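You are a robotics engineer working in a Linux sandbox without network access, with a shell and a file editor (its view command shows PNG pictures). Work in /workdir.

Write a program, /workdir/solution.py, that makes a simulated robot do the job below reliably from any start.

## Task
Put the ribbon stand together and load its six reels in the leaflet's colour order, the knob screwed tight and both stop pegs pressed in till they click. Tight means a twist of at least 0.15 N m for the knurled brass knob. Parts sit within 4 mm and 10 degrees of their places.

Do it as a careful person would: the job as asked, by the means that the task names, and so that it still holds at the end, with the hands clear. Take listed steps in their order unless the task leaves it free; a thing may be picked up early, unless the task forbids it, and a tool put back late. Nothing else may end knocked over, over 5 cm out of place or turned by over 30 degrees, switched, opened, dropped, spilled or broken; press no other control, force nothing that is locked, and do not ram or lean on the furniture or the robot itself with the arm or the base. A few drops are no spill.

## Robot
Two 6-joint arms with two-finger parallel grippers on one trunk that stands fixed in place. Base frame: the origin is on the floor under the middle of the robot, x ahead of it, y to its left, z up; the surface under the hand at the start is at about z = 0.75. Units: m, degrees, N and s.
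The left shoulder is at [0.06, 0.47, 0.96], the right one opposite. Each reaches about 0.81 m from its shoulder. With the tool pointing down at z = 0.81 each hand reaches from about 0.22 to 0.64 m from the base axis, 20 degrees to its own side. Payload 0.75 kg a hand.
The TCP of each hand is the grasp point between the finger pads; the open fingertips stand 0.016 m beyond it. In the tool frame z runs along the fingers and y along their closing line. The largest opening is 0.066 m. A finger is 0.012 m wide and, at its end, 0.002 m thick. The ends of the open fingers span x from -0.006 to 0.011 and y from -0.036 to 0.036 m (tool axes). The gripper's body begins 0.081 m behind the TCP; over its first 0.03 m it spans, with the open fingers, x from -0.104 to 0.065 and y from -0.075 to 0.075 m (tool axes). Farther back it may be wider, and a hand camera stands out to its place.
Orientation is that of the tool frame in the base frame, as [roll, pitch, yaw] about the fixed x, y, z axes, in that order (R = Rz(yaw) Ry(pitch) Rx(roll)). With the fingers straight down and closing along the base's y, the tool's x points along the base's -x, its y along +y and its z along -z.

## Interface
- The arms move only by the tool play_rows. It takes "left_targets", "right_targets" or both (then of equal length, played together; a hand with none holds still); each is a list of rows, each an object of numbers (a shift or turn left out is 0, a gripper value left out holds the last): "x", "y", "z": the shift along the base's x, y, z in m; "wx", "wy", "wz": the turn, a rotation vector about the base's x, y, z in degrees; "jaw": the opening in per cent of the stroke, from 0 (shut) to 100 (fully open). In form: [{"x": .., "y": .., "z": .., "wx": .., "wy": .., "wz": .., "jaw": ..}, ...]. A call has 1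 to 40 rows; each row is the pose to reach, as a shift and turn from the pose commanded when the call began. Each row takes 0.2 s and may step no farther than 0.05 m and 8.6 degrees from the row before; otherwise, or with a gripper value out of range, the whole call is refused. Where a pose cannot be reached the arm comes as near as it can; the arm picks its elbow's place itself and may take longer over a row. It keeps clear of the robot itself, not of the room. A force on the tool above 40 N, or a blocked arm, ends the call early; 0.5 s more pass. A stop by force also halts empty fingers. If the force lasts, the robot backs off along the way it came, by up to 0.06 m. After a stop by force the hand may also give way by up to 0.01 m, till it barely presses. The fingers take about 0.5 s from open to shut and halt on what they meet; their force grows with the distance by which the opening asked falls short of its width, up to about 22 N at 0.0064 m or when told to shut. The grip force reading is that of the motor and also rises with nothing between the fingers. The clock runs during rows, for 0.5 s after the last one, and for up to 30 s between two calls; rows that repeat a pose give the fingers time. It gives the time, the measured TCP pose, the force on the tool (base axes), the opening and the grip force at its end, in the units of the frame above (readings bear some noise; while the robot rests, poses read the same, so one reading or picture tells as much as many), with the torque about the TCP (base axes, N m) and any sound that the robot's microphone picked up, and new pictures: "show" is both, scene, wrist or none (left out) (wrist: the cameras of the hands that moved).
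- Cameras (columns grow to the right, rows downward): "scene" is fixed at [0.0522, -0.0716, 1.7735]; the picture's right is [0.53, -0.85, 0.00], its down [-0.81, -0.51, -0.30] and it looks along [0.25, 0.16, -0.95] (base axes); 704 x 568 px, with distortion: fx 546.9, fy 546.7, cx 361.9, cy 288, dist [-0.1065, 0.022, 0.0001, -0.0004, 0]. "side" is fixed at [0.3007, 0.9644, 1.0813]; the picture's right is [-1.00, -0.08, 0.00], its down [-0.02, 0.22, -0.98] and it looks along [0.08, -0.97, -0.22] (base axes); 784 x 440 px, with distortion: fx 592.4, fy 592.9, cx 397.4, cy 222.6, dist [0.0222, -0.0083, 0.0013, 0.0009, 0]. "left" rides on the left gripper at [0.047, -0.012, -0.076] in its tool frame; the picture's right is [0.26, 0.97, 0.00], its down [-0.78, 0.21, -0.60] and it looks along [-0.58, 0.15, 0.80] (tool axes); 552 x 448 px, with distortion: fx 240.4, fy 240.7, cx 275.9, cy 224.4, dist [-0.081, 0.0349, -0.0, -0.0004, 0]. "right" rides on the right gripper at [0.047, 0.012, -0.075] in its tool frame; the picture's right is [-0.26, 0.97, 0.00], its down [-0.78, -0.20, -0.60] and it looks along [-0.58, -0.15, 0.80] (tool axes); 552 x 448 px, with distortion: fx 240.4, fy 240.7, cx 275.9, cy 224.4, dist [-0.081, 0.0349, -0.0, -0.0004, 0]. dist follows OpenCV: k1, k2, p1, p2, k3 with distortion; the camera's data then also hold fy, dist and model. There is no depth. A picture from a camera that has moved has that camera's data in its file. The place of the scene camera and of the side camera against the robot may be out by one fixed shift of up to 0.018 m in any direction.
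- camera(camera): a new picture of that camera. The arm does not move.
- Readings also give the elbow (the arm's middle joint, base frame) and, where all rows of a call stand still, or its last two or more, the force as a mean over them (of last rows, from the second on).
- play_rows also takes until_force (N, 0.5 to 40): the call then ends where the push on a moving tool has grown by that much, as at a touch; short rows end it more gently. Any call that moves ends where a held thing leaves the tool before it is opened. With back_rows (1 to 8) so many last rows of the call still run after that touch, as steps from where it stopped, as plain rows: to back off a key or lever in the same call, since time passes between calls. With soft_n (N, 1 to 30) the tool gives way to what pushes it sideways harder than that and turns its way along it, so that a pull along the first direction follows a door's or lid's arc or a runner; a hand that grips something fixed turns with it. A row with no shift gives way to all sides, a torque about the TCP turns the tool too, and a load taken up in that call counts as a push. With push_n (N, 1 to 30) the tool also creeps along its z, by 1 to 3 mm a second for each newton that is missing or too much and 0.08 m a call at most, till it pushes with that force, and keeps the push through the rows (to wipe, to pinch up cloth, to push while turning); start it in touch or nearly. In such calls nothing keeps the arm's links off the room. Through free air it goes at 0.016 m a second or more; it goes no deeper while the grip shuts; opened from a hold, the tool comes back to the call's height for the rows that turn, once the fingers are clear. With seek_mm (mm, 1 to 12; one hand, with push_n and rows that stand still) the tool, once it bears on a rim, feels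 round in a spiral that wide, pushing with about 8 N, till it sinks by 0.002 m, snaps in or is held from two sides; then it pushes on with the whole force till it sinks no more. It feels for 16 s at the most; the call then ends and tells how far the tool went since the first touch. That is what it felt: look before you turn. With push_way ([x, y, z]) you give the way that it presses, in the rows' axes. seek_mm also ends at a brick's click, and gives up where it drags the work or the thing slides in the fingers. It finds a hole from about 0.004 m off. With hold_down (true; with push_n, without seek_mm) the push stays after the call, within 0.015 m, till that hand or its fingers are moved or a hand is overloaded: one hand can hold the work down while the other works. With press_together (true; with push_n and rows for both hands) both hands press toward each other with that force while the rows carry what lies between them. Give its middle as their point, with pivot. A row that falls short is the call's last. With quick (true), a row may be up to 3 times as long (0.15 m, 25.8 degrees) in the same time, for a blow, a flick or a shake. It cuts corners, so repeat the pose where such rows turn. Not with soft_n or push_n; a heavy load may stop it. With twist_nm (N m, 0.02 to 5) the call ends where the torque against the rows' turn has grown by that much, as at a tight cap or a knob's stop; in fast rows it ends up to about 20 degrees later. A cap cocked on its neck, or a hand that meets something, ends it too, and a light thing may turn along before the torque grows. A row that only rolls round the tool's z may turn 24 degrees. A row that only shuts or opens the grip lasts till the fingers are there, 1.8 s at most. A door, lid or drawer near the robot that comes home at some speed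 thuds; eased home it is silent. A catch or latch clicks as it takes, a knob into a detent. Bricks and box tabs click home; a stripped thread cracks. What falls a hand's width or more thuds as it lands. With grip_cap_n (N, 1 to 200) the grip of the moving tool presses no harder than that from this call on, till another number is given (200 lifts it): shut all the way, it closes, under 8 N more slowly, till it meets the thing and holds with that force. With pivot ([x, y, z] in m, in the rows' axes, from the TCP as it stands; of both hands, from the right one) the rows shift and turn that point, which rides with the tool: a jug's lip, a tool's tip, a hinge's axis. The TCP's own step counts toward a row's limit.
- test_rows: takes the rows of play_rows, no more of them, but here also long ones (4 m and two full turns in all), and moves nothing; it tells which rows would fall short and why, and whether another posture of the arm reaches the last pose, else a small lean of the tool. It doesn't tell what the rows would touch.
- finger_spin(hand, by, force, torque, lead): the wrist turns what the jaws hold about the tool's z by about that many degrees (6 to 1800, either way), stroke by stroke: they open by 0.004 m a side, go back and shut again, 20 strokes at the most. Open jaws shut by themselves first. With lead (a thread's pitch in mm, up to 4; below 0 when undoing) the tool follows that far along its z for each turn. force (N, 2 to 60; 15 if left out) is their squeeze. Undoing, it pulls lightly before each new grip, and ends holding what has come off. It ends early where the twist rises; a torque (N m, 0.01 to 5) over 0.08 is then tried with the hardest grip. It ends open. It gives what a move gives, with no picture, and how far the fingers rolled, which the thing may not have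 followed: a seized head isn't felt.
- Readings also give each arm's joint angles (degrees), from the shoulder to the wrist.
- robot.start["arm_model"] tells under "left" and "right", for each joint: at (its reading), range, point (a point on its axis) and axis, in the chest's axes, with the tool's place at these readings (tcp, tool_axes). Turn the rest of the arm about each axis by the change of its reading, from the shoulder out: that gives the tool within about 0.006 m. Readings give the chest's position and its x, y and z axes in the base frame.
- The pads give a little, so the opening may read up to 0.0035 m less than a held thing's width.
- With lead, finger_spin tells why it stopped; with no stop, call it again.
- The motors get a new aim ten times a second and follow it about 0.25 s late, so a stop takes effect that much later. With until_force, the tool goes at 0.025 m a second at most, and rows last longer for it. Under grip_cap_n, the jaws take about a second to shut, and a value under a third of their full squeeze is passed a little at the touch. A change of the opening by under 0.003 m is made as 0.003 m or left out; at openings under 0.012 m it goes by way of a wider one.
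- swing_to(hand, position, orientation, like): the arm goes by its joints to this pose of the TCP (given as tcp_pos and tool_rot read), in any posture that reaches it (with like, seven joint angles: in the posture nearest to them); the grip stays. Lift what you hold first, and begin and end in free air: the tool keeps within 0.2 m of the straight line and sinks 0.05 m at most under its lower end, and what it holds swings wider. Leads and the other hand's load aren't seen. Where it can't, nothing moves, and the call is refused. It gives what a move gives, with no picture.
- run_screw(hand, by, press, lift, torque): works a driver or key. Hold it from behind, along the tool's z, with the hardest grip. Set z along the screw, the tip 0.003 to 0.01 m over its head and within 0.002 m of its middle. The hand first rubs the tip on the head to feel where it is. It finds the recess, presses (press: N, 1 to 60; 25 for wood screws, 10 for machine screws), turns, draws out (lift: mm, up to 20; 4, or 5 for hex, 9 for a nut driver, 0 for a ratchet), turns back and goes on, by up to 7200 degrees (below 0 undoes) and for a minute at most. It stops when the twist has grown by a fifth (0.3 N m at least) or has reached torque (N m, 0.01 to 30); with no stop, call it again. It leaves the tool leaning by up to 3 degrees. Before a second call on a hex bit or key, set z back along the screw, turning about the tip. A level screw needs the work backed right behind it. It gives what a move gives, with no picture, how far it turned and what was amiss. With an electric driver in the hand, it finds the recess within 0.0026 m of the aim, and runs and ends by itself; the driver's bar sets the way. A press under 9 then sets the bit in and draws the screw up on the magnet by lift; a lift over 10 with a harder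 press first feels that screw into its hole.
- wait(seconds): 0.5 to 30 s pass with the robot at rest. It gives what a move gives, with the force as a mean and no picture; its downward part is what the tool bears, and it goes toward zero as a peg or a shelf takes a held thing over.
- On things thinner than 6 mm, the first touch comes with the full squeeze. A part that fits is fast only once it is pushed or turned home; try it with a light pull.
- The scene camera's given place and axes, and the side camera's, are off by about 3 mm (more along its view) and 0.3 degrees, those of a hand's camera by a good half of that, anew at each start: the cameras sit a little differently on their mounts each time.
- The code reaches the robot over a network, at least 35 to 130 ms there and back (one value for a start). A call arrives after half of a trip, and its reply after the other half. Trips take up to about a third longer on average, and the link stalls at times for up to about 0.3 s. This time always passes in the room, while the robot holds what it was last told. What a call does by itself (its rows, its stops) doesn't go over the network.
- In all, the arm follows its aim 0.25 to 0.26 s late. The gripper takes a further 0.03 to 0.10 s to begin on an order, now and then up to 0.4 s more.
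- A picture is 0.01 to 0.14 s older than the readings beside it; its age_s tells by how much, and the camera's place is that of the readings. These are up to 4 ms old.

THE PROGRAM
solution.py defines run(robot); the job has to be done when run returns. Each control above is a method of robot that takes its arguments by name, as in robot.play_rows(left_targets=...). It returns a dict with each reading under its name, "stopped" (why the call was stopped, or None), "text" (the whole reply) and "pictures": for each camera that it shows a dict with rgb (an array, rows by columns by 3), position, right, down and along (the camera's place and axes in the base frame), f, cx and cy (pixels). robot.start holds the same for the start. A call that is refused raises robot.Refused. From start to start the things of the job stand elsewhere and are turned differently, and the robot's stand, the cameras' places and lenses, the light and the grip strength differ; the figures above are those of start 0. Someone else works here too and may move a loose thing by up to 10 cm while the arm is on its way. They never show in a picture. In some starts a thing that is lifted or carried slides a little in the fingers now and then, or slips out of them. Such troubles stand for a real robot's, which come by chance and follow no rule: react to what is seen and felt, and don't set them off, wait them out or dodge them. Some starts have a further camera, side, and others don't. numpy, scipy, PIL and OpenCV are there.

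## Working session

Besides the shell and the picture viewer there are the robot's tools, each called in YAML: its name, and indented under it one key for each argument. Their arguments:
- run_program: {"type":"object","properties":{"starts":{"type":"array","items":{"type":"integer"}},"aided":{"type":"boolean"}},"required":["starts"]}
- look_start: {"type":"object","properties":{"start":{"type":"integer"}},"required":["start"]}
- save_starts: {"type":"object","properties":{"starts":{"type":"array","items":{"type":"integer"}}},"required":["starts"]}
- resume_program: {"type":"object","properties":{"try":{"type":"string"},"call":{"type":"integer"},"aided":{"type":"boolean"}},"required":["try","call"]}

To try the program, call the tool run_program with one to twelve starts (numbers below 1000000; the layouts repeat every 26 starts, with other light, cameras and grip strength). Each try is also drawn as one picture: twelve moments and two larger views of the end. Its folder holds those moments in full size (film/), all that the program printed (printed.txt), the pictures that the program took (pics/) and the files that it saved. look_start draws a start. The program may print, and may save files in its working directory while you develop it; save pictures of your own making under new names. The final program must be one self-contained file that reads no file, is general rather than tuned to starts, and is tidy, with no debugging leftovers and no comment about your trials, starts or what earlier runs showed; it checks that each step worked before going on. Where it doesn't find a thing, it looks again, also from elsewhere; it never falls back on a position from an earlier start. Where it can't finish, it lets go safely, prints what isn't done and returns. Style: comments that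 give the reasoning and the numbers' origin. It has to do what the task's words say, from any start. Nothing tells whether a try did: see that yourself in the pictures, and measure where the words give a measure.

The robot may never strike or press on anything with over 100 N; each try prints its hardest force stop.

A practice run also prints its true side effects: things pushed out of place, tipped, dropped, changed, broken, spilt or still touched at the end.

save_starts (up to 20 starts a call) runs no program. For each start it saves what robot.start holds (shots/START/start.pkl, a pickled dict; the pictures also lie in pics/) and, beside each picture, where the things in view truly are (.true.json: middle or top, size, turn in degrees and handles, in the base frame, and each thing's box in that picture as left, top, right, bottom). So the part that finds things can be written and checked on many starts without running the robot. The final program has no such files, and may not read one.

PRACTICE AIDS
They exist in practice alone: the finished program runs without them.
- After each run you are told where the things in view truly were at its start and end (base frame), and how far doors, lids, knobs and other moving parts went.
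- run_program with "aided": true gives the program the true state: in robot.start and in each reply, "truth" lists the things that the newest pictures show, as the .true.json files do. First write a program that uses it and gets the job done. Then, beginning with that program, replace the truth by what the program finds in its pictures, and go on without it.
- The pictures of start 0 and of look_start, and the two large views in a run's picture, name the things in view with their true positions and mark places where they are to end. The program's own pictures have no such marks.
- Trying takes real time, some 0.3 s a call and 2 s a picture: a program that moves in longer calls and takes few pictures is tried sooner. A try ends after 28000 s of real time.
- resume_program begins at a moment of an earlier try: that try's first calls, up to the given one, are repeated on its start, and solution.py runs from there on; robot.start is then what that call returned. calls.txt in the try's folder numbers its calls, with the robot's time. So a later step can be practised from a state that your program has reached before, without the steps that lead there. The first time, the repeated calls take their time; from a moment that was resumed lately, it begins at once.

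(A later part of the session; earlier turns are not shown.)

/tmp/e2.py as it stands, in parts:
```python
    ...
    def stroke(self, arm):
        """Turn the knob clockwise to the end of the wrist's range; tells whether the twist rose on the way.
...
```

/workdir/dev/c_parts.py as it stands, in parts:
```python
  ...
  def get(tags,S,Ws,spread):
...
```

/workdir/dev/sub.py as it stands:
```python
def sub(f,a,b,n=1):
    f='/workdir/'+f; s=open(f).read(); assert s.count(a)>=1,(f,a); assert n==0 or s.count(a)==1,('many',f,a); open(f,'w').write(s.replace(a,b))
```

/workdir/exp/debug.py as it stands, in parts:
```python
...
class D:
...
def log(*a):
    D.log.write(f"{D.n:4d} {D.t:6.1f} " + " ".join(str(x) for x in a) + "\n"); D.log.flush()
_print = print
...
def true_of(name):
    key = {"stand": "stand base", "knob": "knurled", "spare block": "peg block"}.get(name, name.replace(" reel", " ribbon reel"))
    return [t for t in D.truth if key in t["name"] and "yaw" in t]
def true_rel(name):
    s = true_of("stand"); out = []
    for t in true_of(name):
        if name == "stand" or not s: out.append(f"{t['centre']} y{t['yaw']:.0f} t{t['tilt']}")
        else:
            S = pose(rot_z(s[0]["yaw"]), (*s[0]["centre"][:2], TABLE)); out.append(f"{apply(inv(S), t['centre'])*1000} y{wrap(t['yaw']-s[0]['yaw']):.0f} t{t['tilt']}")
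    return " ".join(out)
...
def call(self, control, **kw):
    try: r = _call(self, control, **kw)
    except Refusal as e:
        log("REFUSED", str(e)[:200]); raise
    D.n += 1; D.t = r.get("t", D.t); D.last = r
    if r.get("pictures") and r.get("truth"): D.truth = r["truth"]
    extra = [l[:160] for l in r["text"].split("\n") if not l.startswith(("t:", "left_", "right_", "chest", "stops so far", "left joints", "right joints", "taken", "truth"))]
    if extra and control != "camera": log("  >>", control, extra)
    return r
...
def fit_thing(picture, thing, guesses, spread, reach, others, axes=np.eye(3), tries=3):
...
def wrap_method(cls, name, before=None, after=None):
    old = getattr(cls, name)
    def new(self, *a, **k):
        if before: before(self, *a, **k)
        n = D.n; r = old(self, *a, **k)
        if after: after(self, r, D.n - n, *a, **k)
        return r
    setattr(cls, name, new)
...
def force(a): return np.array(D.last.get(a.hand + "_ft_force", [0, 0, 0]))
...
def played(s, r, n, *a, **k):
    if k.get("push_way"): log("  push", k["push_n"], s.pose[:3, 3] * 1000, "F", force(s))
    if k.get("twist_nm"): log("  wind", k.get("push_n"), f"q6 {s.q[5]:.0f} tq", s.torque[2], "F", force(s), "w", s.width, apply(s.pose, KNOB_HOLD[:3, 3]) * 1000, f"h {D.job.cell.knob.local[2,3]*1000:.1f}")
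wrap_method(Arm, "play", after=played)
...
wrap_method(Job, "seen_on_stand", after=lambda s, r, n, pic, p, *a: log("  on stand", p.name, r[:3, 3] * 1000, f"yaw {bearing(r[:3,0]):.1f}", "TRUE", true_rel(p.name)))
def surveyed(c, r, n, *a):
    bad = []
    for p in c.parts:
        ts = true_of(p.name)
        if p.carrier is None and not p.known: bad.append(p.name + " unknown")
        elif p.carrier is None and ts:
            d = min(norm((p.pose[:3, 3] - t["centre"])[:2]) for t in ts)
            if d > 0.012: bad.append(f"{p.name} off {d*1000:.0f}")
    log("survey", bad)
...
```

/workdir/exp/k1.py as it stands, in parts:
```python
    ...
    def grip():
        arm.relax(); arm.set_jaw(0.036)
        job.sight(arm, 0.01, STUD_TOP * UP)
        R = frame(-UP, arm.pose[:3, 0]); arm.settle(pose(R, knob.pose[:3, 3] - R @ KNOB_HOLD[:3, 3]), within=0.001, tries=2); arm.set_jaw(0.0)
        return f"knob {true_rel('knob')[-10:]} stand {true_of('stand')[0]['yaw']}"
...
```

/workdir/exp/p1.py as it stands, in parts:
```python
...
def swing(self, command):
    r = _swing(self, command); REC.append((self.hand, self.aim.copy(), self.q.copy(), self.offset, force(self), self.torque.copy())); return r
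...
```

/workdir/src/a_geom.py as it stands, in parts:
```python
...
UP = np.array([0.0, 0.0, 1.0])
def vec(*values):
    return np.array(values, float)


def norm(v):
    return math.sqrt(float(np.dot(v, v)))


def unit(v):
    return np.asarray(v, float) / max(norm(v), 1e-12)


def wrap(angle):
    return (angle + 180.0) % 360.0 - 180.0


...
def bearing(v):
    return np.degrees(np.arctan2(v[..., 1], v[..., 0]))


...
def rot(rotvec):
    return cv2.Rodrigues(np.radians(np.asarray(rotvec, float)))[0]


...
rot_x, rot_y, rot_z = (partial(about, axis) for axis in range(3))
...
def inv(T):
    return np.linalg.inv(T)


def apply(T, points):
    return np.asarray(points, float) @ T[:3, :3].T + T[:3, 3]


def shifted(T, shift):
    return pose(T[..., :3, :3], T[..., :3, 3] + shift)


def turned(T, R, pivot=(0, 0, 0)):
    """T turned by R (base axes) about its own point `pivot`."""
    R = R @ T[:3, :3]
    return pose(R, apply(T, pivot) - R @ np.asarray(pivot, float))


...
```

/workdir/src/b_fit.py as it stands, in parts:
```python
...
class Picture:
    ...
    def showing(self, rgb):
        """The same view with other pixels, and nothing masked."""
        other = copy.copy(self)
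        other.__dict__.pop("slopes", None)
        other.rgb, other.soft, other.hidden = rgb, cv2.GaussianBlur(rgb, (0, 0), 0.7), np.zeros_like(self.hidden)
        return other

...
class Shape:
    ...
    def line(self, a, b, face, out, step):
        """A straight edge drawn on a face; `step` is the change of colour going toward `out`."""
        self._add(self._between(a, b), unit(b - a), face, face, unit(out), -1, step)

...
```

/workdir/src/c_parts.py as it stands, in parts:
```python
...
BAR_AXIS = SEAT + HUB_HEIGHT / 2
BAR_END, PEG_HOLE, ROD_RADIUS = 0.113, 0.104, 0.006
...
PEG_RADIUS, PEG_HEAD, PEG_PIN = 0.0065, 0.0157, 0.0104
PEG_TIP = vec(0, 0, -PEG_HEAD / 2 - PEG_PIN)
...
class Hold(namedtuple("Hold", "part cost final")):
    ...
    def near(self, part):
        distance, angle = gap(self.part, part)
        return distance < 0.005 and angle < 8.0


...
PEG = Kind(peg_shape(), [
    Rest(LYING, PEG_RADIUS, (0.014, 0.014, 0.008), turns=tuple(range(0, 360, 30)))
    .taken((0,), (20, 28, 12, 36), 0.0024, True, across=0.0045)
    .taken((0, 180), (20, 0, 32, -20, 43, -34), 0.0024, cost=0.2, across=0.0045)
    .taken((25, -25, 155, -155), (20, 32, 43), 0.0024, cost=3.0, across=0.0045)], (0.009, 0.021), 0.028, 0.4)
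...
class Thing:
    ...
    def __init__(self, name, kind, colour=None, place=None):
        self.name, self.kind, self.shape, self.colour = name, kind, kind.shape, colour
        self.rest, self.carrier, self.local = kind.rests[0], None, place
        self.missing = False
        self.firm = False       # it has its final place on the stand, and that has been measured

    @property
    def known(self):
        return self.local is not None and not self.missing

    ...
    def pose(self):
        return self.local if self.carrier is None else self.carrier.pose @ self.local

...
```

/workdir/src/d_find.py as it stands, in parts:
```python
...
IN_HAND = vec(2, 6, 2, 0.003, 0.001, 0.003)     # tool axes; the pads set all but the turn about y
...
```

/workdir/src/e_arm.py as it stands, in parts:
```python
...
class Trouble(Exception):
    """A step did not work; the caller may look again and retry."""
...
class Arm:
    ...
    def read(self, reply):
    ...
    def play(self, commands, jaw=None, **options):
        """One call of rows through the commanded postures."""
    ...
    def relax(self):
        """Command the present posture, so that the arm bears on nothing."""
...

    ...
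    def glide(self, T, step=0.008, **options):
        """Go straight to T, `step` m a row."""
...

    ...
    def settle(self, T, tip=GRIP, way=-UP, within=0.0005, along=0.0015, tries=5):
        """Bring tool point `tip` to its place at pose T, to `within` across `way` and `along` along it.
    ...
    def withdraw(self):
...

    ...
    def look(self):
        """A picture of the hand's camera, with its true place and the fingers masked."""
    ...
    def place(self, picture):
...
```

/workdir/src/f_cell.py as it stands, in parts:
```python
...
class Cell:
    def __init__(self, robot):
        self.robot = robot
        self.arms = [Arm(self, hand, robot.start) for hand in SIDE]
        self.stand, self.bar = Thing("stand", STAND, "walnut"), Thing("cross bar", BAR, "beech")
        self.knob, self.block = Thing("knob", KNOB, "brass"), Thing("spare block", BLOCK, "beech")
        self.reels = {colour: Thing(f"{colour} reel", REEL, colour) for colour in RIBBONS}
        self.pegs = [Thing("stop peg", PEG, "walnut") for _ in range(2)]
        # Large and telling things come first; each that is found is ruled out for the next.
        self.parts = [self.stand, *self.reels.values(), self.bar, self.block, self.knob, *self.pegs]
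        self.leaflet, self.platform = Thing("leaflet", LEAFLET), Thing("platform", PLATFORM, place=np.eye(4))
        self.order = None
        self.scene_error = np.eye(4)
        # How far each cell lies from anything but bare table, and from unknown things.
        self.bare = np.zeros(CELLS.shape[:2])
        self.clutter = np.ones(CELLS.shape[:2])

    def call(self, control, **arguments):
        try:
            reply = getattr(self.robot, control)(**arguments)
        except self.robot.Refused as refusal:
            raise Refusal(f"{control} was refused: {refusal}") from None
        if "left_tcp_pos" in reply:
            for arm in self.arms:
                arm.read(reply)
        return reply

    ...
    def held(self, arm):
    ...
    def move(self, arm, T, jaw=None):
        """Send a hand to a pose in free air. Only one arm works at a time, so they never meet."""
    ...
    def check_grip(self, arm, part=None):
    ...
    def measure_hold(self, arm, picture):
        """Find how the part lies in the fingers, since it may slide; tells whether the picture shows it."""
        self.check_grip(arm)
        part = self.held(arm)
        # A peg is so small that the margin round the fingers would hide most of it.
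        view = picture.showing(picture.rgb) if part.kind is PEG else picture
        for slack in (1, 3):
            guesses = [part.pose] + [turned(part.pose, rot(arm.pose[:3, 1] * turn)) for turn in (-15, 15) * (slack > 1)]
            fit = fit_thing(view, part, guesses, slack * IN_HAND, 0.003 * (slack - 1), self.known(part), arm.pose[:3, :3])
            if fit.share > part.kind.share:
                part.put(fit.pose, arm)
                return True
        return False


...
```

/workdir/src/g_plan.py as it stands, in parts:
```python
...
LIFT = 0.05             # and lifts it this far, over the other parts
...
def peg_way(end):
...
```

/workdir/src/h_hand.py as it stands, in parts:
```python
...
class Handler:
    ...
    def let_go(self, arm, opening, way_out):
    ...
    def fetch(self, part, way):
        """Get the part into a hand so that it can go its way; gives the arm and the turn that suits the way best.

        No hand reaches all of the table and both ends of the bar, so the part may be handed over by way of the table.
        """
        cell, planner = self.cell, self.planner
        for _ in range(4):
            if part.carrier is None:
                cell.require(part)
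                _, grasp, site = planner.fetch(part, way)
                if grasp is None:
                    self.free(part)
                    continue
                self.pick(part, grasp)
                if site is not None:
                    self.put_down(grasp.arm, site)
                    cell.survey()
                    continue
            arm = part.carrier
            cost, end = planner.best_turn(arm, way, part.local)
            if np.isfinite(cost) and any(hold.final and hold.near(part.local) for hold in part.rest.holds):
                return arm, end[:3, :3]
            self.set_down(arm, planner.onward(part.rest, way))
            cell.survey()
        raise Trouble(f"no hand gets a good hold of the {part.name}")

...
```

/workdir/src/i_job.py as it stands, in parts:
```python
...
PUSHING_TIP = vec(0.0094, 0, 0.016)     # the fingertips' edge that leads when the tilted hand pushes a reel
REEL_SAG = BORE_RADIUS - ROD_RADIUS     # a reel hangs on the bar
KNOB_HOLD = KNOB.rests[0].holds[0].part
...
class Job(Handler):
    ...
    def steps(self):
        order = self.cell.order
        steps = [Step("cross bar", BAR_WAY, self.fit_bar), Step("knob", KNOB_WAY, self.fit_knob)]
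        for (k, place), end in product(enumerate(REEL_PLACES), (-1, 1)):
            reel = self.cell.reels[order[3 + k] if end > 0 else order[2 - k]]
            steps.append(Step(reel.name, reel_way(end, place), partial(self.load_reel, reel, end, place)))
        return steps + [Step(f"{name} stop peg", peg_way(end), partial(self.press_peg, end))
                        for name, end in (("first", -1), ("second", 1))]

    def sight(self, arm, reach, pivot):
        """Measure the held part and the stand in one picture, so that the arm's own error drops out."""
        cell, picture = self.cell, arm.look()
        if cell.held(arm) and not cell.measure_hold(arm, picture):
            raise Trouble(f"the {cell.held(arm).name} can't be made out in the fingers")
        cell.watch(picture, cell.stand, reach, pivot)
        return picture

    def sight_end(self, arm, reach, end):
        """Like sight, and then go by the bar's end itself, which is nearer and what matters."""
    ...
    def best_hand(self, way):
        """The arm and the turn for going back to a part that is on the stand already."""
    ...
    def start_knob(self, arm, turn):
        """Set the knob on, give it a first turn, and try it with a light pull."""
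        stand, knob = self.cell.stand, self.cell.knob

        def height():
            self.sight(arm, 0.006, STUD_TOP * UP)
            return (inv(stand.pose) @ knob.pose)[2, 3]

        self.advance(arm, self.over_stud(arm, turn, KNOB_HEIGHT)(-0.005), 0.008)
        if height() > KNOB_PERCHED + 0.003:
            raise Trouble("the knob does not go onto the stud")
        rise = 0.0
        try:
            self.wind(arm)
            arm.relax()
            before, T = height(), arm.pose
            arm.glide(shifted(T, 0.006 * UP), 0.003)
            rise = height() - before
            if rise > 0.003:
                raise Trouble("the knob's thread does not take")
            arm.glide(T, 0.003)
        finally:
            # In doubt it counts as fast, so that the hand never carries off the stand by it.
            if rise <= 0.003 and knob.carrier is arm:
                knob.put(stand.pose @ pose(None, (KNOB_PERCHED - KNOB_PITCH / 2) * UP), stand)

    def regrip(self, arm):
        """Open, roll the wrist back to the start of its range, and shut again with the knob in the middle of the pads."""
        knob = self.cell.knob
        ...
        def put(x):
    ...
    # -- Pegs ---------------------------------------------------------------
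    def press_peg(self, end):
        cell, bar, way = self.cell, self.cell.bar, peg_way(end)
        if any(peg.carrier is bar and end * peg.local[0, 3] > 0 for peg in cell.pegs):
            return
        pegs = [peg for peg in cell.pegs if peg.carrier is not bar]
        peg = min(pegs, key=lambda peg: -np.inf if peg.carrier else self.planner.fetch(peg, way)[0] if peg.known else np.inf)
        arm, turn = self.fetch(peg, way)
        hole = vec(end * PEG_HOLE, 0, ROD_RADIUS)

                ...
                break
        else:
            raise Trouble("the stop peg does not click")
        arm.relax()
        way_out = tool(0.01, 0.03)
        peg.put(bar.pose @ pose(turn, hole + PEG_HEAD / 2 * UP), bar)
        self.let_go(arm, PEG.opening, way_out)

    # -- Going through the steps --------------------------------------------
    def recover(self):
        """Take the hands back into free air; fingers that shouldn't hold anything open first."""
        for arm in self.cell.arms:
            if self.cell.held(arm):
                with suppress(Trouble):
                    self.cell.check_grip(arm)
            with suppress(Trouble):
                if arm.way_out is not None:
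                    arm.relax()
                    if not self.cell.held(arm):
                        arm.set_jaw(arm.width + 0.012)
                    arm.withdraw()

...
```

```bash
cd /workdir; python3 - <<'E'
import sys; sys.path.insert(0,'dev')
from sub import sub
f='src/i_job.py'
s=open(f).read()
a=s.index("    def press_peg(self, end):"); b=s.index("    # -- Going through the steps")
s=s[:a]+'''    def fit_peg(self, end):
        cell, way = self.cell, peg_way(end)
        peg = next((peg for peg in cell.pegs if peg.carrier is cell.bar and end * peg.local[0, 3] > 0), None)
        if peg is None:
            peg = min((peg for peg in cell.pegs if peg.carrier is not cell.bar),
                      key=lambda peg: -np.inf if peg.carrier else self.planner.fetch(peg, way)[0] if peg.known else np.inf)
            self.start_peg(*self.fetch(peg, way), end)
        if not peg.firm:
            self.press_peg(peg, end)

    def start_peg(self, arm, turn, end):
        """Feel the pin into its hole, which takes up a miss of about 1.5 mm. Often it clicks at once."""
        cell, bar, peg = self.cell, self.cell.bar, self.cell.held(arm)
        hole = vec(end * PEG_HOLE, 0, ROD_RADIUS)

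        def tool(up, out=0.0):
            return bar.pose @ pose(turn, hole + (end * out, 0, up) + self.dither / 2 - PEG_TIP) @ inv(peg.local)

        def tip_miss():
            return apply(inv(bar.pose) @ peg.pose, PEG_TIP) - hole

        def land(up, out):
            tip = apply(peg.local, PEG_TIP)
            arm.settle(tool(up, out), tip, within=0.0003)
            arm.swing(arm.aim + arm.stroke(tool(up, out), tip, -UP, up + 0.0045))

        cell.move(arm, tool(0.015, 0.02))
        arm.way_out = arm.pose
        self.sight_end(arm, 0.02, end)
        arm.settle(tool(0.007), apply(peg.local, PEG_TIP), tries=2)
        arm.way_out = tool(0.015)
        picture = self.sight_end(arm, 0.004, end)
        # A picture can't tell how a touch has tilted the peg, so it gets one try for each grip.
        peg.askew = True
        # The peg's distance from the camera is uncertain by 3 mm; a touch beside the hole settles it.
        sight_line = unit(apply(peg.pose, PEG_TIP) - picture.place[:3, 3])
        land(0.004, 0.004)
        if abs(tip_miss()[2]) > 0.0035:
            raise Trouble("the stop peg does not meet the bar where it should")
        peg.put(shifted(peg.pose, -tip_miss()[2] / sight_line[2] * sight_line), arm)
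        arm.glide(tool(0.004, 0.004), 0.003)
        clicks, before = cell.clicks, peg.local
        land(0.002, 0.0)
        arm.play([arm.aim] * 3, push_n=10, push_way=[0, 0, -1], seek_mm=2.5)
        arm.relax()
        peg.firm = cell.clicks > clicks
        if not peg.firm:
            # The hand also sinks when the peg tilts over or slides up between the pads.
            cell.check_grip(arm)
            fit = fit_thing(arm.look(), peg, [shifted(peg.pose, slide * UP) for slide in (0.0, 0.003, 0.006)],
                            vec(0.1, 0.1, 0.1, 0.001, 0.001, 0.003), 0.0, cell.known(peg))
            peg.put(fit.pose, arm)
            if tip_miss()[2] > -0.003 or norm(tip_miss()[:2]) > 0.0035:
                raise Trouble("the stop peg does not find its hole")
        way_out = tool(0.01, 0.03)
        peg.put(bar.pose @ pose(turn, hole + max(tip_miss()[2], -PEG_PIN) * UP - PEG_TIP), bar)
        self.let_go(arm, PEG.opening, way_out)

    def press_peg(self, peg, end):
        """Press on the head with the shut fingertips, since a hard push would slide the pads down its sides."""
        cell, bar = self.cell, self.cell.bar
        arm, turn = self.best_hand(peg_way(end))
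        turn = turn @ PEG.rests[0].holds[0].part[:3, :3].T

        def tool(up):
            return bar.pose @ pose(turn, (end * (PEG_HOLE - 0.001), 0, ROD_RADIUS + PEG_HEAD + up) - turn @ PRESSING_TIP)

        cell.move(arm, tool(0.03), 0.0)
        arm.way_out = arm.pose
        self.sight(arm, 0.02, vec(end * PEG_HOLE, 0, BAR_AXIS))
        arm.settle(tool(PEG_PIN), PRESSING_TIP, within=0.001, tries=2)
        clicks = cell.clicks
        arm.glide(tool(0.001), 0.003)
        # It snaps at about 15 N; from 25 N on the stand would tip.
        for push in (10, 14, 18, 22):
            if cell.clicks == clicks:
                arm.play([arm.aim] * 6, push_n=push, push_way=[0, 0, -1])
        arm.relax()
        arm.withdraw()
        if cell.clicks == clicks:
            raise Trouble("the stop peg does not click")
        peg.put(bar.pose @ pose(peg.local[:3, :3], (end * PEG_HOLE, 0, ROD_RADIUS + PEG_HEAD / 2)), bar)
        peg.firm = True

'''+s[b:]
s=s.replace("partial(self.press_peg, end))","partial(self.fit_peg, end))").replace("clicks, before = cell.clicks, peg.local","clicks = cell.clicks")
s=s.replace('''REEL_SAG =''','''PRESSING_TIP = vec(-0.0004, 0, 0.016)   # and their other edge, which is then the lowest
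REEL_SAG =''',1)
open(f,'w').write(s)
sub('src/c_parts.py','''        self.missing = False
''','''        self.missing = False
        self.askew = False      # it may have turned in the fingers, and has to be taken anew
''')
sub('src/h_hand.py','''            if np.isfinite(cost) and any(hold.final and hold.near(part.local) for hold in part.rest.holds):
''','''            suits = any(hold.final and hold.near(part.local) for hold in part.rest.holds)
            if np.isfinite(cost) and suits and not part.askew:
''')
sub('src/h_hand.py','''        cell.check_grip(arm)
        arm.way_out = shifted(arm.pose, LIFT * UP)''','''        part.askew = False
        cell.check_grip(arm)
        arm.way_out = shifted(arm.pose, LIFT * UP)''')
f='src/f_cell.py'
sub(f,'''        self.order = None
        self.scene_error''','''        self.order = None
        self.clicks = 0
        self.scene_error''')
sub(f,'''        if "left_tcp_pos" in reply:
''','''        self.clicks += any(line.startswith("heard") and "snap" in line for line in reply["text"].splitlines())
        if "left_tcp_pos" in reply:
''')
sub(f,'''        # A peg is so small that the margin round the fingers would hide most of it.
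        view = picture.showing(picture.rgb) if part.kind is PEG else picture
        for slack in (1, 3):
            guesses = [part.pose] + [turned(part.pose, rot(arm.pose[:3, 1] * turn)) for turn in (-15, 15) * (slack > 1)]
            fit = fit_thing(view, part, guesses, slack * IN_HAND, 0.003 * (slack - 1), self.known(part), arm.pose[:3, :3])
            if fit.share > part.kind.share:
                part.put(fit.pose, arm)
                return True
        return False
''','''        others, axes = self.known(part), arm.pose[:3, :3]
        if part.kind is PEG:
            # The margin round the fingers would hide most of a peg. Its pin is a mirror and its head
            # looks alike at any tilt, so the tilt stays as it was when the peg lay on the table.
            fit = fit_thing(picture.showing(picture.rgb), part, [part.pose], IN_HAND * (0.05, 0.02, 0.05, 1, 0.5, 1),
                            0.004, others, axes)
            fit.pose[:3, :3] = part.pose[:3, :3]
        else:
            fit = fit_thing(picture, part, [part.pose], IN_HAND, 0.0, others, axes)
            if fit.share <= part.kind.share:
                guesses = [turned(part.pose, rot(axes[:, 1] * turn)) for turn in (0, -15, 15)]
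                fit = fit_thing(picture, part, guesses, 3 * IN_HAND, 0.006, others, axes)
        if fit.share > part.kind.share:
            part.put(fit.pose, arm)
        return fit.share > part.kind.share
''')
sub('src/i_job.py','''            raise Trouble(f"the {cell.held(arm).name} can't be made out in the fingers")''','''            cell.held(arm).askew = True
            raise Trouble(f"the {cell.held(arm).name} can't be made out in the fingers")''')
f='exp/debug.py'
sub(f,'''D.t = r.get("t", D.t); D.last = r''','''D.t = r.get("t", D.t); D.last = r if "left_ft_force" in r else D.last''')
sub(f,'''    if k.get("push_way"): log("  push", k["push_n"], s.pose[:3, 3] * 1000, "F", force(s))''','''    if k.get("push_way"):
        p = D.job.cell.held(s); log("  push", k["push_n"], s.pose[:3, 3] * 1000, "F", force(s), "tip", apply(inv(D.job.cell.bar.pose) @ p.pose, PEG_TIP) * 1000 - (0, 0, 6) if p else "")''')
sub(f,'''def surveyed(''','''def swung(s, r, n, *a):
    p = s.cell.held(s)
    if sys._getframe(2).f_code.co_name == "land": log("  landed", apply(inv(s.cell.bar.pose) @ p.pose, PEG_TIP) * 1000 - (0, 0, 6), "F", force(s))
wrap_method(Arm, "swing", after=swung)
def surveyed(''')
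sub(f,'''    finally:
        _print(''','''    finally:
        if robot.start.get("truth"):
            D.truth = robot.camera(camera="scene")["truth"]
            with suppress(Exception):
                b = true_of("cross bar")[0]; B = pose(rot_z(true_of("stand")[0]["yaw"]), b["centre"]); B = pose(rot_z(b["yaw"] + 180 * (abs(wrap(b["yaw"] - bearing(B[:3, 0]))) > 90)), b["centre"])
                log("END", [round(apply(inv(B), true_of(c + " reel")[0]["centre"])[0] * 1000, 1) for c in D.job.cell.order], [apply(inv(B), p["centre"]) * 1000 for p in true_of("stop peg")], true_rel("knob"), true_rel("cross bar"))
        _print(''')
E
grep -h "heard" runs/03*/log.txt | sed -E 's/.*(heard[^'"'"']*).*/\1/' | sort | uniq -c; cat dev/st.sh; dev/build.sh exp/debug.py
```

```text
      5 heard: snap
      2 heard: thud
#!/bin/bash
# st.sh RUN : steps and troubles of each start, compact
for d in /workdir/runs/$1_start*; do echo "## $(basename $d) $(tail -1 $d/log.txt | awk '{print $1, $2}')"; grep -E "STEP|!!!|Traceback|REFUSED" $d/log.txt | awk '{ if ($3=="===") {printf "%s@%s ", $5, $1} else {printf "\n    %s\n", substr($0,1,170)} } END {print ""}'; done
2511 solution.py
```

run_program:
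  starts: [26,28,31,34,35,36,39,41]
  aided: true

```text
start 26: the program ran to its end; ended at 1302 s after 866 calls; force stops 0; side effects: none; picture: runs/035_start26/film.png
truly, at the start (base frame, m): ribbon stand base middle [0.495, 0.116, 0.82], turned 77.0 degrees; cross bar middle [0.269, 0.06, 0.758], turned -83.0 degrees; purple ribbon reel middle [0.266, 0.238, 0.762], turned 24.0 degrees; blue ribbon reel middle [0.328, 0.352, 0.762], turned -144.0 degrees; green ribbon reel middle [0.439, -0.048, 0.762], turned 98.0 degrees; yellow ribbon reel middle [0.426, 0.286, 0.762], turned 48.0 degrees; pink ribbon reel middle [0.285, -0.155, 0.762], turned -135.0 degrees; red ribbon reel middle [0.614, -0.18, 0.762], turned -173.0 degrees; knurled brass knob middle [0.338, -0.075, 0.758], turned 79.0 degrees; stop peg middle [0.378, 0.145, 0.756], turned -35.0 degrees; stop peg middle [0.427, -0.214, 0.756], turned 11.0 degrees; peg block middle [0.35, 0.025, 0.758], turned -90.0 degrees; ribbon stand leaflet middle [0.707, 0.097, 0.883], turned -91.0 degrees; spacer strip middle [0.37, -0.35, 0.754], turned -88.0 degrees; spacer strip middle [0.37, -0.403, 0.754], turned -91.0 degrees; purple album page middle [0.545, -0.34, 0.77], turned -89.0 degrees
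truly, at the end (base frame, m): ribbon stand base middle [0.467, 0.133, 0.82], turned 82.0 degrees; cross bar middle [0.467, 0.132, 0.873], turned -98.0 degrees; purple ribbon reel middle [0.456, 0.053, 0.872], turned 172.0 degrees; blue ribbon reel middle [0.459, 0.079, 0.871], turned -8.0 degrees; green ribbon reel middle [0.463, 0.105, 0.872], turned 1.0 degrees; yellow ribbon reel middle [0.471, 0.16, 0.872], turned 172.0 degrees; pink ribbon reel middle [0.474, 0.186, 0.872], turned -8.0 degrees; red ribbon reel middle [0.478, 0.212, 0.872], turned 172.0 degrees; knurled brass knob middle [0.467, 0.133, 0.889], turned -32.0 degrees; stop peg middle [0.378, 0.145, 0.756], turned -35.0 degrees; stop peg middle [0.51, -0.221, 0.757], turned -79.0 degrees; teal t-shirt middle [0.413, 0.552, 0.772], its own corners (two of the hem, then the upper outer ends) [[0.361, 0.545, 0.755], [0.38, 0.553, 0.752], [0.45, 0.495, 0.751], [0.328, 0.63, 0.751]], the middle of its top edge [0.46, 0.596, 0.752], 23% lying open; album back board middle [0.37, -0.65, 0.788], turned -90.0 degrees; spacer strip middle [0.37, -0.509, 0.754], turned -92.0 degrees; spacer strip middle [0.37, -0.456, 0.754], turned -89.0 degrees; spacer strip middle [0.37, -0.403, 0.754], turned -91.0 degrees
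[322] knob: the knob does not come tight
[789] first stop peg: the stop peg is not where it was
[804] first stop peg: the stop peg is not where it was
[819] first stop peg: the stop peg is not where it was
[832] first stop peg: the stop peg is not where it was
[839] first stop peg: the stop peg is not where it was
[854] first stop peg: the stop peg is not where it was
[861] first stop peg: the stop peg is not where it was
[864] gave up at: first stop peg
[865] Not done: first stop peg, second stop peg
calls 865 t 1302 cpu 118

start 28: the program ran to its end; ended at 1240 s after 768 calls; force stops 0; side effects: peg block was pushed out of place; picture: runs/035_start28/film.png
truly, at the start (base frame, m): ribbon stand base middle [0.568, 0.032, 0.82], turned -88.0 degrees; cross bar middle [0.304, 0.112, 0.758], turned -87.0 degrees; purple ribbon reel middle [0.503, 0.357, 0.762], turned 73.0 degrees; blue ribbon reel middle [0.325, 0.33, 0.762], turned -27.0 degrees; green ribbon reel middle [0.44, -0.166, 0.762], turned -18.0 degrees; yellow ribbon reel middle [0.452, 0.27, 0.762], turned -94.0 degrees; pink ribbon reel middle [0.581, -0.151, 0.762], turned 135.0 degrees; red ribbon reel middle [0.336, -0.205, 0.762], turned -38.0 degrees; knurled brass knob middle [0.53, 0.193, 0.758], turned -54.0 degrees; stop peg middle [0.472, 0.056, 0.756], turned -127.0 degrees; stop peg middle [0.616, -0.241, 0.756], turned 157.0 degrees; peg block middle [0.4, -0.025, 0.758], turned -90.0 degrees; spacer strip middle [0.42, -0.4, 0.754], turned -88.0 degrees
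truly, at the end (base frame, m): ribbon stand base middle [0.351, 0.149, 0.82], turned -95.0 degrees; cross bar middle [0.351, 0.149, 0.873], turned -97.0 degrees; purple ribbon reel middle [0.36, 0.227, 0.872], turned 173.0 degrees; blue ribbon reel middle [0.357, 0.201, 0.871], turned 173.0 degrees; green ribbon reel middle [0.354, 0.175, 0.872], turned 173.0 degrees; yellow ribbon reel middle [0.348, 0.121, 0.872], turned 173.0 degrees; pink ribbon reel middle [0.345, 0.097, 0.872], turned -6.0 degrees; red ribbon reel middle [0.342, 0.073, 0.872], turned 173.0 degrees; knurled brass knob middle [0.351, 0.149, 0.889], turned -87.0 degrees; stop peg middle [0.363, 0.252, 0.881], turned -160.0 degrees; stop peg middle [0.339, 0.046, 0.881], turned -86.0 degrees; spacer strip middle [0.42, -0.559, 0.754], turned -92.0 degrees; spacer strip middle [0.42, -0.506, 0.754], turned -89.0 degrees; teal t-shirt middle [0.462, 0.502, 0.772], its own corners (two of the hem, then the upper outer ends) [[0.411, 0.495, 0.755], [0.43, 0.504, 0.752], [0.5, 0.445, 0.751], [0.378, 0.58, 0.751]], the middle of its top edge [0.51, 0.547, 0.752], 23% lying open; album back board middle [0.42, -0.7, 0.788], turned -90.0 degrees; spacer strip middle [0.42, -0.453, 0.754], turned -91.0 degrees
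[294] green reel: the green reel is not where it was
[667] second stop peg: the stop peg does not find its hole
[717] second stop peg: the stop peg does not find its hole
[767] Done: the stand is together, loaded and pegged.
calls 767 t 1240 cpu 120

start 31: the program ran to its end; ended at 1234 s after 800 calls; force stops 0; side effects: none; picture: runs/035_start31/film.png
truly, at the start (base frame, m): ribbon stand base middle [0.423, 0.076, 0.82], turned -82.0 degrees; cross bar middle [0.23, 0.006, 0.758], turned 79.0 degrees; purple ribbon reel middle [0.218, 0.31, 0.762], turned 2.0 degrees; blue ribbon reel middle [0.421, 0.296, 0.762], turned 177.0 degrees; green ribbon reel middle [0.259, -0.181, 0.762], turned -71.0 degrees; yellow ribbon reel middle [0.53, 0.335, 0.762], turned -85.0 degrees; pink ribbon reel middle [0.402, -0.125, 0.762], turned -93.0 degrees; red ribbon reel middle [0.492, -0.099, 0.762], turned -2.0 degrees; knurled brass knob middle [0.3, 0.222, 0.758], turned 114.0 degrees; stop peg middle [0.428, 0.384, 0.756], turned -58.0 degrees; stop peg middle [0.3, -0.065, 0.756], turned -143.0 degrees; peg block middle [0.3, 0.025, 0.758], turned -90.0 degrees; ribbon stand leaflet middle [0.652, 0.024, 0.883], turned -91.0 degrees; spacer strip middle [0.32, -0.35, 0.754], turned -88.0 degrees; purple album page middle [0.495, -0.34, 0.77], turned -89.0 degrees; spacer strip middle [0.32, -0.403, 0.754], turned -91.0 degrees
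truly, at the end (base frame, m): ribbon stand base middle [0.428, 0.071, 0.82], turned -86.0 degrees; cross bar middle [0.428, 0.072, 0.873], turned 92.0 degrees; purple ribbon reel middle [0.425, 0.145, 0.872], turned 1.0 degrees; blue ribbon reel middle [0.426, 0.121, 0.872], turned 2.0 degrees; green ribbon reel middle [0.427, 0.097, 0.872], turned -178.0 degrees; yellow ribbon reel middle [0.429, 0.046, 0.872], turned 2.0 degrees; pink ribbon reel middle [0.43, 0.022, 0.872], turned -178.0 degrees; red ribbon reel middle [0.431, -0.003, 0.872], turned -178.0 degrees; knurled brass knob middle [0.428, 0.071, 0.889], turned -138.0 degrees; stop peg middle [0.424, 0.175, 0.881], turned 87.0 degrees; stop peg middle [0.432, -0.032, 0.881], turned -103.0 degrees; teal t-shirt middle [0.363, 0.552, 0.772], its own corners (two of the hem, then the upper outer ends) [[0.311, 0.545, 0.755], [0.33, 0.553, 0.752], [0.4, 0.495, 0.751], [0.278, 0.63, 0.751]], the middle of its top edge [0.41, 0.596, 0.752], 23% lying open; album back board middle [0.32, -0.65, 0.788], turned -90.0 degrees; spacer strip middle [0.32, -0.509, 0.754], turned -92.0 degrees; spacer strip middle [0.32, -0.456, 0.754], turned -89.0 degrees; blue album page middle [0.495, -0.65, 0.77], turned -89.0 degrees
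[91] knob: the knob is not where it was
[545] first stop peg: the stop peg does not find its hole
[598] first stop peg: the stop peg does not find its hole
[704] second stop peg: the stop peg does not find its hole
[767] second stop peg: the stop peg does not click
[783] second stop peg: the stop peg does not click
[799] Done: the stand is together, loaded and pegged.
calls 799 t 1234 cpu 117

start 34: the program ran to its end; ended at 1120 s after 735 calls; force stops 0; side effects: none; picture: runs/035_start34/film.png
truly, at the start (base frame, m): ribbon stand base middle [0.444, 0.084, 0.82], turned -91.0 degrees; cross bar middle [0.227, 0.115, 0.758], turned 76.0 degrees; purple ribbon reel middle [0.333, 0.281, 0.762], turned -75.0 degrees; blue ribbon reel middle [0.4, 0.386, 0.762], turned 177.0 degrees; green ribbon reel middle [0.445, -0.083, 0.762], turned 47.0 degrees; yellow ribbon reel middle [0.46, 0.262, 0.762], turned 150.0 degrees; pink ribbon reel middle [0.233, -0.082, 0.762], turned 92.0 degrees; red ribbon reel middle [0.332, -0.139, 0.762], turned -53.0 degrees; knurled brass knob middle [0.32, 0.103, 0.758], turned -50.0 degrees; stop peg middle [0.44, -0.153, 0.756], turned 44.0 degrees; stop peg middle [0.353, 0.039, 0.756], turned 163.0 degrees; peg block middle [0.3, 0.025, 0.758], turned -90.0 degrees; ribbon stand leaflet middle [0.638, 0.102, 0.883], turned -89.0 degrees; teal t-shirt middle [0.363, 0.552, 0.772], its own corners (two of the hem, then the upper outer ends) [[0.311, 0.545, 0.755], [0.33, 0.553, 0.752], [0.4, 0.495, 0.751], [0.278, 0.63, 0.751]], the middle of its top edge [0.41, 0.596, 0.752], 23% lying open; spacer strip middle [0.32, -0.35, 0.754], turned -88.0 degrees
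truly, at the end (base frame, m): ribbon stand base middle [0.451, 0.085, 0.82], turned -101.0 degrees; cross bar middle [0.451, 0.085, 0.873], turned 79.0 degrees; purple ribbon reel middle [0.467, 0.162, 0.871], turned -11.0 degrees; blue ribbon reel middle [0.462, 0.138, 0.871], turned 169.0 degrees; green ribbon reel middle [0.456, 0.109, 0.871], turned 169.0 degrees; yellow ribbon reel middle [0.446, 0.057, 0.871], turned -11.0 degrees; pink ribbon reel middle [0.441, 0.031, 0.871], turned 169.0 degrees; red ribbon reel middle [0.435, 0.005, 0.871], turned 170.0 degrees; knurled brass knob middle [0.451, 0.085, 0.889], turned -81.0 degrees; stop peg middle [0.431, -0.017, 0.881], turned -128.0 degrees; stop peg middle [0.472, 0.187, 0.881], turned 84.0 degrees; teal t-shirt middle [0.363, 0.552, 0.772], its own corners (two of the hem, then the upper outer ends) [[0.311, 0.545, 0.755], [0.33, 0.553, 0.752], [0.4, 0.495, 0.751], [0.278, 0.63, 0.751]], the middle of its top edge [0.41, 0.596, 0.752], 23% lying open; album back board middle [0.32, -0.65, 0.788], turned -90.0 degrees; spacer strip middle [0.32, -0.509, 0.754], turned -92.0 degrees; spacer strip middle [0.32, -0.456, 0.754], turned -89.0 degrees; blue album page middle [0.495, -0.65, 0.77], turned -89.0 degrees
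[82] cross bar: the cross bar does not go on
[104] cross bar: the cross bar does not go on
[123] cross bar: the cross bar does not go on
[143] cross bar: the cross bar does not go on
[718] second stop peg: the stop peg does not click
[734] Done: the stand is together, loaded and pegged.
calls 734 t 1120 cpu 105

start 35: the program ran to its end; ended at 408 s after 209 calls; force stops 4, the hardest at 40 N; side effects: none; picture: runs/035_start35/film.png
truly, at the start (base frame, m): ribbon stand base middle [0.461, 0.004, 0.82], turned -85.0 degrees; cross bar middle [0.271, -0.101, 0.758], turned -89.0 degrees; purple ribbon reel middle [0.329, 0.106, 0.762], turned 148.0 degrees; blue ribbon reel middle [0.412, 0.236, 0.762], turned -84.0 degrees; green ribbon reel middle [0.274, -0.282, 0.762], turned -97.0 degrees; yellow ribbon reel middle [0.51, 0.238, 0.762], turned 104.0 degrees; pink ribbon reel middle [0.37, -0.214, 0.762], turned -41.0 degrees; red ribbon reel middle [0.516, -0.189, 0.762], turned 62.0 degrees; knurled brass knob middle [0.556, -0.109, 0.758], turned 171.0 degrees; stop peg middle [0.315, -0.074, 0.756], turned 128.0 degrees; stop peg middle [0.309, -0.03, 0.756], turned 82.0 degrees; peg block middle [0.35, -0.075, 0.758], turned -90.0 degrees; spacer strip middle [0.37, -0.45, 0.754], turned -88.0 degrees; purple album page middle [0.545, -0.44, 0.77], turned -89.0 degrees; spacer strip middle [0.37, -0.503, 0.754], turned -91.0 degrees; ribbon stand leaflet middle [0.701, -0.034, 0.883], turned -92.0 degrees
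truly, at the end (base frame, m): ribbon stand base middle [0.644, 0.351, 0.82], turned -75.0 degrees; cross bar middle [0.271, -0.101, 0.758], turned -89.0 degrees; purple ribbon reel middle [0.329, 0.106, 0.762], turned 148.0 degrees; blue ribbon reel middle [0.403, 0.285, 0.762], turned -97.0 degrees; green ribbon reel middle [0.274, -0.282, 0.762], turned -97.0 degrees; yellow ribbon reel middle [0.504, 0.234, 0.762], turned 97.0 degrees; pink ribbon reel middle [0.37, -0.214, 0.762], turned -41.0 degrees; red ribbon reel middle [0.516, -0.189, 0.762], turned 62.0 degrees; knurled brass knob middle [0.556, -0.109, 0.758], turned 171.0 degrees; stop peg middle [0.315, -0.074, 0.756], turned 128.0 degrees; stop peg middle [0.309, -0.03, 0.756], turned 82.0 degrees; spacer strip middle [0.37, -0.556, 0.754], turned -89.0 degrees; spacer strip middle [0.37, -0.609, 0.754], turned -92.0 degrees; teal t-shirt middle [0.412, 0.452, 0.772], its own corners (two of the hem, then the upper outer ends) [[0.361, 0.445, 0.755], [0.38, 0.454, 0.752], [0.45, 0.395, 0.751], [0.328, 0.53, 0.751]], the middle of its top edge [0.46, 0.497, 0.752], 23% lying open; spacer strip middle [0.37, -0.503, 0.754], turned -91.0 degrees; spacer strip middle [0.37, -0.45, 0.754], turned -88.0 degrees
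[45] cross bar: the left arm was stopped: stopped in row 9 (left hand): the arm was blocked; the commanded pose is now the measured one
[71] cross bar: the left arm was stopped: stopped in row 4 (left hand): the force on the tool passed its limit at 40 N (the readings are from after the stop); the commanded pose is now the measured one
[97] cross bar: the left arm was stopped: stopped in row 4 (left hand): the arm was blocked (hand on something outside); the commanded pose is now the measured one
[122] cross bar: the left arm was stopped: stopped in row 4 (left hand): the force on the tool passed its limit at 40 N (the readings are from after the stop); the commanded pose is now the measured one
[148] cross bar: the left arm was stopped: stopped in row 4 (left hand): the force on the tool passed its limit at 40 N (the readings are from after the stop); the commanded pose is now the measured one
[174] cross bar: the left arm was stopped: stopped in row 4 (left hand): the force on the tool passed its limit at 40 N (the readings are from after the stop); the commanded pose is now the measured one
[200] cross bar: the left arm was stopped: stopped in row 9 (left hand): the arm was blocked; the commanded pose is now the measured one
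[200] gave up at: cross bar
[208] Not done: cross bar, knob, green reel, yellow reel, blue reel, pink reel, purple reel, red reel, first stop peg, second stop peg
calls 208 t 408 cpu 101

start 36: the program ran to its end; ended at 1187 s after 730 calls; force stops 0; side effects: none; picture: runs/035_start36/film.png
truly, at the start (base frame, m): ribbon stand base middle [0.528, 0.184, 0.82], turned 87.0 degrees; cross bar middle [0.337, 0.23, 0.758], turned 101.0 degrees; purple ribbon reel middle [0.322, -0.028, 0.762], turned 37.0 degrees; blue ribbon reel middle [0.38, 0.398, 0.762], turned 94.0 degrees; green ribbon reel middle [0.425, -0.126, 0.762], turned 7.0 degrees; yellow ribbon reel middle [0.571, 0.37, 0.762], turned 21.0 degrees; pink ribbon reel middle [0.451, -0.027, 0.762], turned -98.0 degrees; red ribbon reel middle [0.581, -0.087, 0.762], turned -28.0 degrees; knurled brass knob middle [0.53, 0.036, 0.758], turned 27.0 degrees; stop peg middle [0.34, -0.109, 0.756], turned 165.0 degrees; stop peg middle [0.609, -0.181, 0.756], turned 7.0 degrees; peg block middle [0.4, 0.075, 0.758], turned -90.0 degrees; spacer strip middle [0.42, -0.3, 0.754], turned -88.0 degrees; spacer strip middle [0.42, -0.353, 0.754], turned -91.0 degrees; spacer strip middle [0.42, -0.406, 0.754], turned -89.0 degrees; purple album page middle [0.595, -0.29, 0.77], turned -89.0 degrees
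truly, at the end (base frame, m): ribbon stand base middle [0.5, 0.166, 0.82], turned 81.0 degrees; cross bar middle [0.499, 0.166, 0.873], turned 81.0 degrees; purple ribbon reel middle [0.488, 0.092, 0.872], turned -9.0 degrees; blue ribbon reel middle [0.492, 0.116, 0.872], turned 171.0 degrees; green ribbon reel middle [0.495, 0.14, 0.872], turned 170.0 degrees; yellow ribbon reel middle [0.504, 0.194, 0.871], turned 171.0 degrees; pink ribbon reel middle [0.507, 0.218, 0.872], turned -9.0 degrees; red ribbon reel middle [0.511, 0.244, 0.872], turned 171.0 degrees; knurled brass knob middle [0.5, 0.166, 0.889], turned -3.0 degrees; stop peg middle [0.484, 0.063, 0.881], turned -89.0 degrees; stop peg middle [0.515, 0.269, 0.881], turned 75.0 degrees; teal t-shirt middle [0.463, 0.602, 0.772], its own corners (two of the hem, then the upper outer ends) [[0.411, 0.595, 0.755], [0.43, 0.603, 0.752], [0.5, 0.545, 0.751], [0.378, 0.68, 0.751]], the middle of its top edge [0.51, 0.646, 0.752], 23% lying open; album back board middle [0.42, -0.6, 0.788], turned -90.0 degrees; spacer strip middle [0.42, -0.459, 0.754], turned -92.0 degrees; spacer strip middle [0.42, -0.406, 0.754], turned -89.0 degrees; blue album page middle [0.595, -0.6, 0.77], turned -89.0 degrees
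[97] knob: the right arm was stopped: stopped in row 15 (right hand): the held thing left the tool; the commanded pose is now the measured one
[254] green reel: the green reel is not where it was
[550] first stop peg: the stop peg does not meet the bar where it should
[599] first stop peg: the stop peg does not find its hole
[729] Done: the stand is together, loaded and pegged.
calls 729 t 1187 cpu 110

start 39: the program ran to its end; ended at 1109 s after 717 calls; force stops 0; side effects: none; picture: runs/035_start39/film.png
truly, at the start (base frame, m): ribbon stand base middle [0.449, 0.119, 0.82], turned -98.0 degrees; cross bar middle [0.271, 0.085, 0.758], turned 108.0 degrees; purple ribbon reel middle [0.303, 0.29, 0.762], turned 132.0 degrees; blue ribbon reel middle [0.521, 0.436, 0.762], turned -2.0 degrees; green ribbon reel middle [0.476, -0.083, 0.762], turned 178.0 degrees; yellow ribbon reel middle [0.528, 0.304, 0.762], turned -8.0 degrees; pink ribbon reel middle [0.287, -0.154, 0.762], turned 77.0 degrees; red ribbon reel middle [0.388, -0.176, 0.762], turned -8.0 degrees; knurled brass knob middle [0.417, -0.076, 0.758], turned 102.0 degrees; stop peg middle [0.277, 0.36, 0.756], turned -144.0 degrees; stop peg middle [0.555, 0.066, 0.756], turned -70.0 degrees; peg block middle [0.35, 0.025, 0.758], turned -90.0 degrees; spacer strip middle [0.37, -0.35, 0.754], turned -88.0 degrees; spacer strip middle [0.37, -0.403, 0.754], turned -91.0 degrees; ribbon stand leaflet middle [0.692, 0.093, 0.883], turned -90.0 degrees; purple album page middle [0.545, -0.34, 0.77], turned -89.0 degrees
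truly, at the end (base frame, m): ribbon stand base middle [0.468, 0.155, 0.82], turned -101.0 degrees; cross bar middle [0.468, 0.155, 0.873], turned 79.0 degrees; purple ribbon reel middle [0.483, 0.231, 0.871], turned 169.0 degrees; blue ribbon reel middle [0.478, 0.203, 0.871], turned -11.0 degrees; green ribbon reel middle [0.473, 0.179, 0.871], turned -114.0 degrees; yellow ribbon reel middle [0.462, 0.124, 0.872], turned 169.0 degrees; pink ribbon reel middle [0.457, 0.101, 0.872], turned 169.0 degrees; red ribbon reel middle [0.452, 0.077, 0.872], turned -71.0 degrees; knurled brass knob middle [0.468, 0.155, 0.889], turned 153.0 degrees; stop peg middle [0.447, 0.053, 0.881], turned -92.0 degrees; stop peg middle [0.488, 0.257, 0.881], turned 82.0 degrees; teal t-shirt middle [0.413, 0.552, 0.772], its own corners (two of the hem, then the upper outer ends) [[0.361, 0.545, 0.755], [0.38, 0.553, 0.752], [0.45, 0.495, 0.751], [0.328, 0.63, 0.751]], the middle of its top edge [0.46, 0.596, 0.752], 23% lying open; album back board middle [0.37, -0.65, 0.788], turned -90.0 degrees; spacer strip middle [0.37, -0.509, 0.754], turned -92.0 degrees; spacer strip middle [0.37, -0.456, 0.754], turned -89.0 degrees; spacer strip middle [0.37, -0.403, 0.754], turned -91.0 degrees
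[90] cross bar: the cross bar does not reach its seat
[465] pink reel: the pink reel does not go on
[557] red reel: the red reel does not go on
[716] Done: the stand is together, loaded and pegged.
calls 716 t 1109 cpu 106

start 41: the program ran to its end; ended at 1189 s after 739 calls; force stops 0; side effects: none; picture: runs/035_start41/film.png
truly, at the start (base frame, m): ribbon stand base middle [0.448, -0.02, 0.82], turned -98.0 degrees; cross bar middle [0.277, -0.025, 0.758], turned -102.0 degrees; purple ribbon reel middle [0.482, 0.296, 0.762], turned -141.0 degrees; blue ribbon reel middle [0.321, 0.267, 0.762], turned -92.0 degrees; green ribbon reel middle [0.352, -0.223, 0.762], turned -11.0 degrees; yellow ribbon reel middle [0.448, 0.204, 0.762], turned -129.0 degrees; pink ribbon reel middle [0.27, -0.213, 0.762], turned 167.0 degrees; red ribbon reel middle [0.517, -0.236, 0.762], turned -119.0 degrees; knurled brass knob middle [0.452, 0.121, 0.758], turned -161.0 degrees; stop peg middle [0.38, 0.132, 0.756], turned 66.0 degrees; stop peg middle [0.476, -0.159, 0.756], turned 162.0 degrees; peg block middle [0.35, -0.075, 0.758], turned -90.0 degrees; ribbon stand leaflet middle [0.697, -0.007, 0.883], turned -91.0 degrees; teal t-shirt middle [0.412, 0.452, 0.772], its own corners (two of the hem, then the upper outer ends) [[0.361, 0.445, 0.755], [0.38, 0.453, 0.752], [0.45, 0.395, 0.751], [0.328, 0.53, 0.751]], the middle of its top edge [0.46, 0.496, 0.752], 23% lying open; spacer strip middle [0.37, -0.45, 0.754], turned -88.0 degrees
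truly, at the end (base frame, m): ribbon stand base middle [0.438, -0.078, 0.82], turned -98.0 degrees; cross bar middle [0.438, -0.077, 0.873], turned -102.0 degrees; purple ribbon reel middle [0.455, 0.0, 0.872], turned 177.0 degrees; blue ribbon reel middle [0.449, -0.027, 0.872], turned -12.0 degrees; green ribbon reel middle [0.444, -0.051, 0.872], turned 169.0 degrees; yellow ribbon reel middle [0.433, -0.103, 0.872], turned -13.0 degrees; pink ribbon reel middle [0.427, -0.127, 0.872], turned -12.0 degrees; red ribbon reel middle [0.422, -0.151, 0.872], turned -12.0 degrees; knurled brass knob middle [0.438, -0.078, 0.889], turned 156.0 degrees; stop peg middle [0.472, 0.106, 0.757], turned 8.0 degrees; stop peg middle [0.421, -0.272, 0.757], turned -46.0 degrees; spacer strip middle [0.37, -0.556, 0.754], turned -89.0 degrees; spacer strip middle [0.37, -0.609, 0.754], turned -92.0 degrees; teal t-shirt middle [0.412, 0.452, 0.772], its own corners (two of the hem, then the upper outer ends) [[0.361, 0.445, 0.755], [0.38, 0.453, 0.752], [0.45, 0.395, 0.751], [0.328, 0.53, 0.751]], the middle of its top edge [0.46, 0.496, 0.752], 23% lying open; spacer strip middle [0.37, -0.503, 0.754], turned -91.0 degrees; spacer strip middle [0.37, -0.45, 0.754], turned -88.0 degrees
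[167] knob: the knob does not go onto the stud
[638] first stop peg: the stop peg does not click
[654] first stop peg: the stop peg does not click
[670] first stop peg: the stop peg does not click
[688] first stop peg: the stop peg does not click
[704] first stop peg: the stop peg does not click
[720] first stop peg: the stop peg does not click
[736] first stop peg: the stop peg does not click
[736] gave up at: first stop peg
[738] Not done: first stop peg, second stop peg
calls 738 t 1189 cpu 108
```

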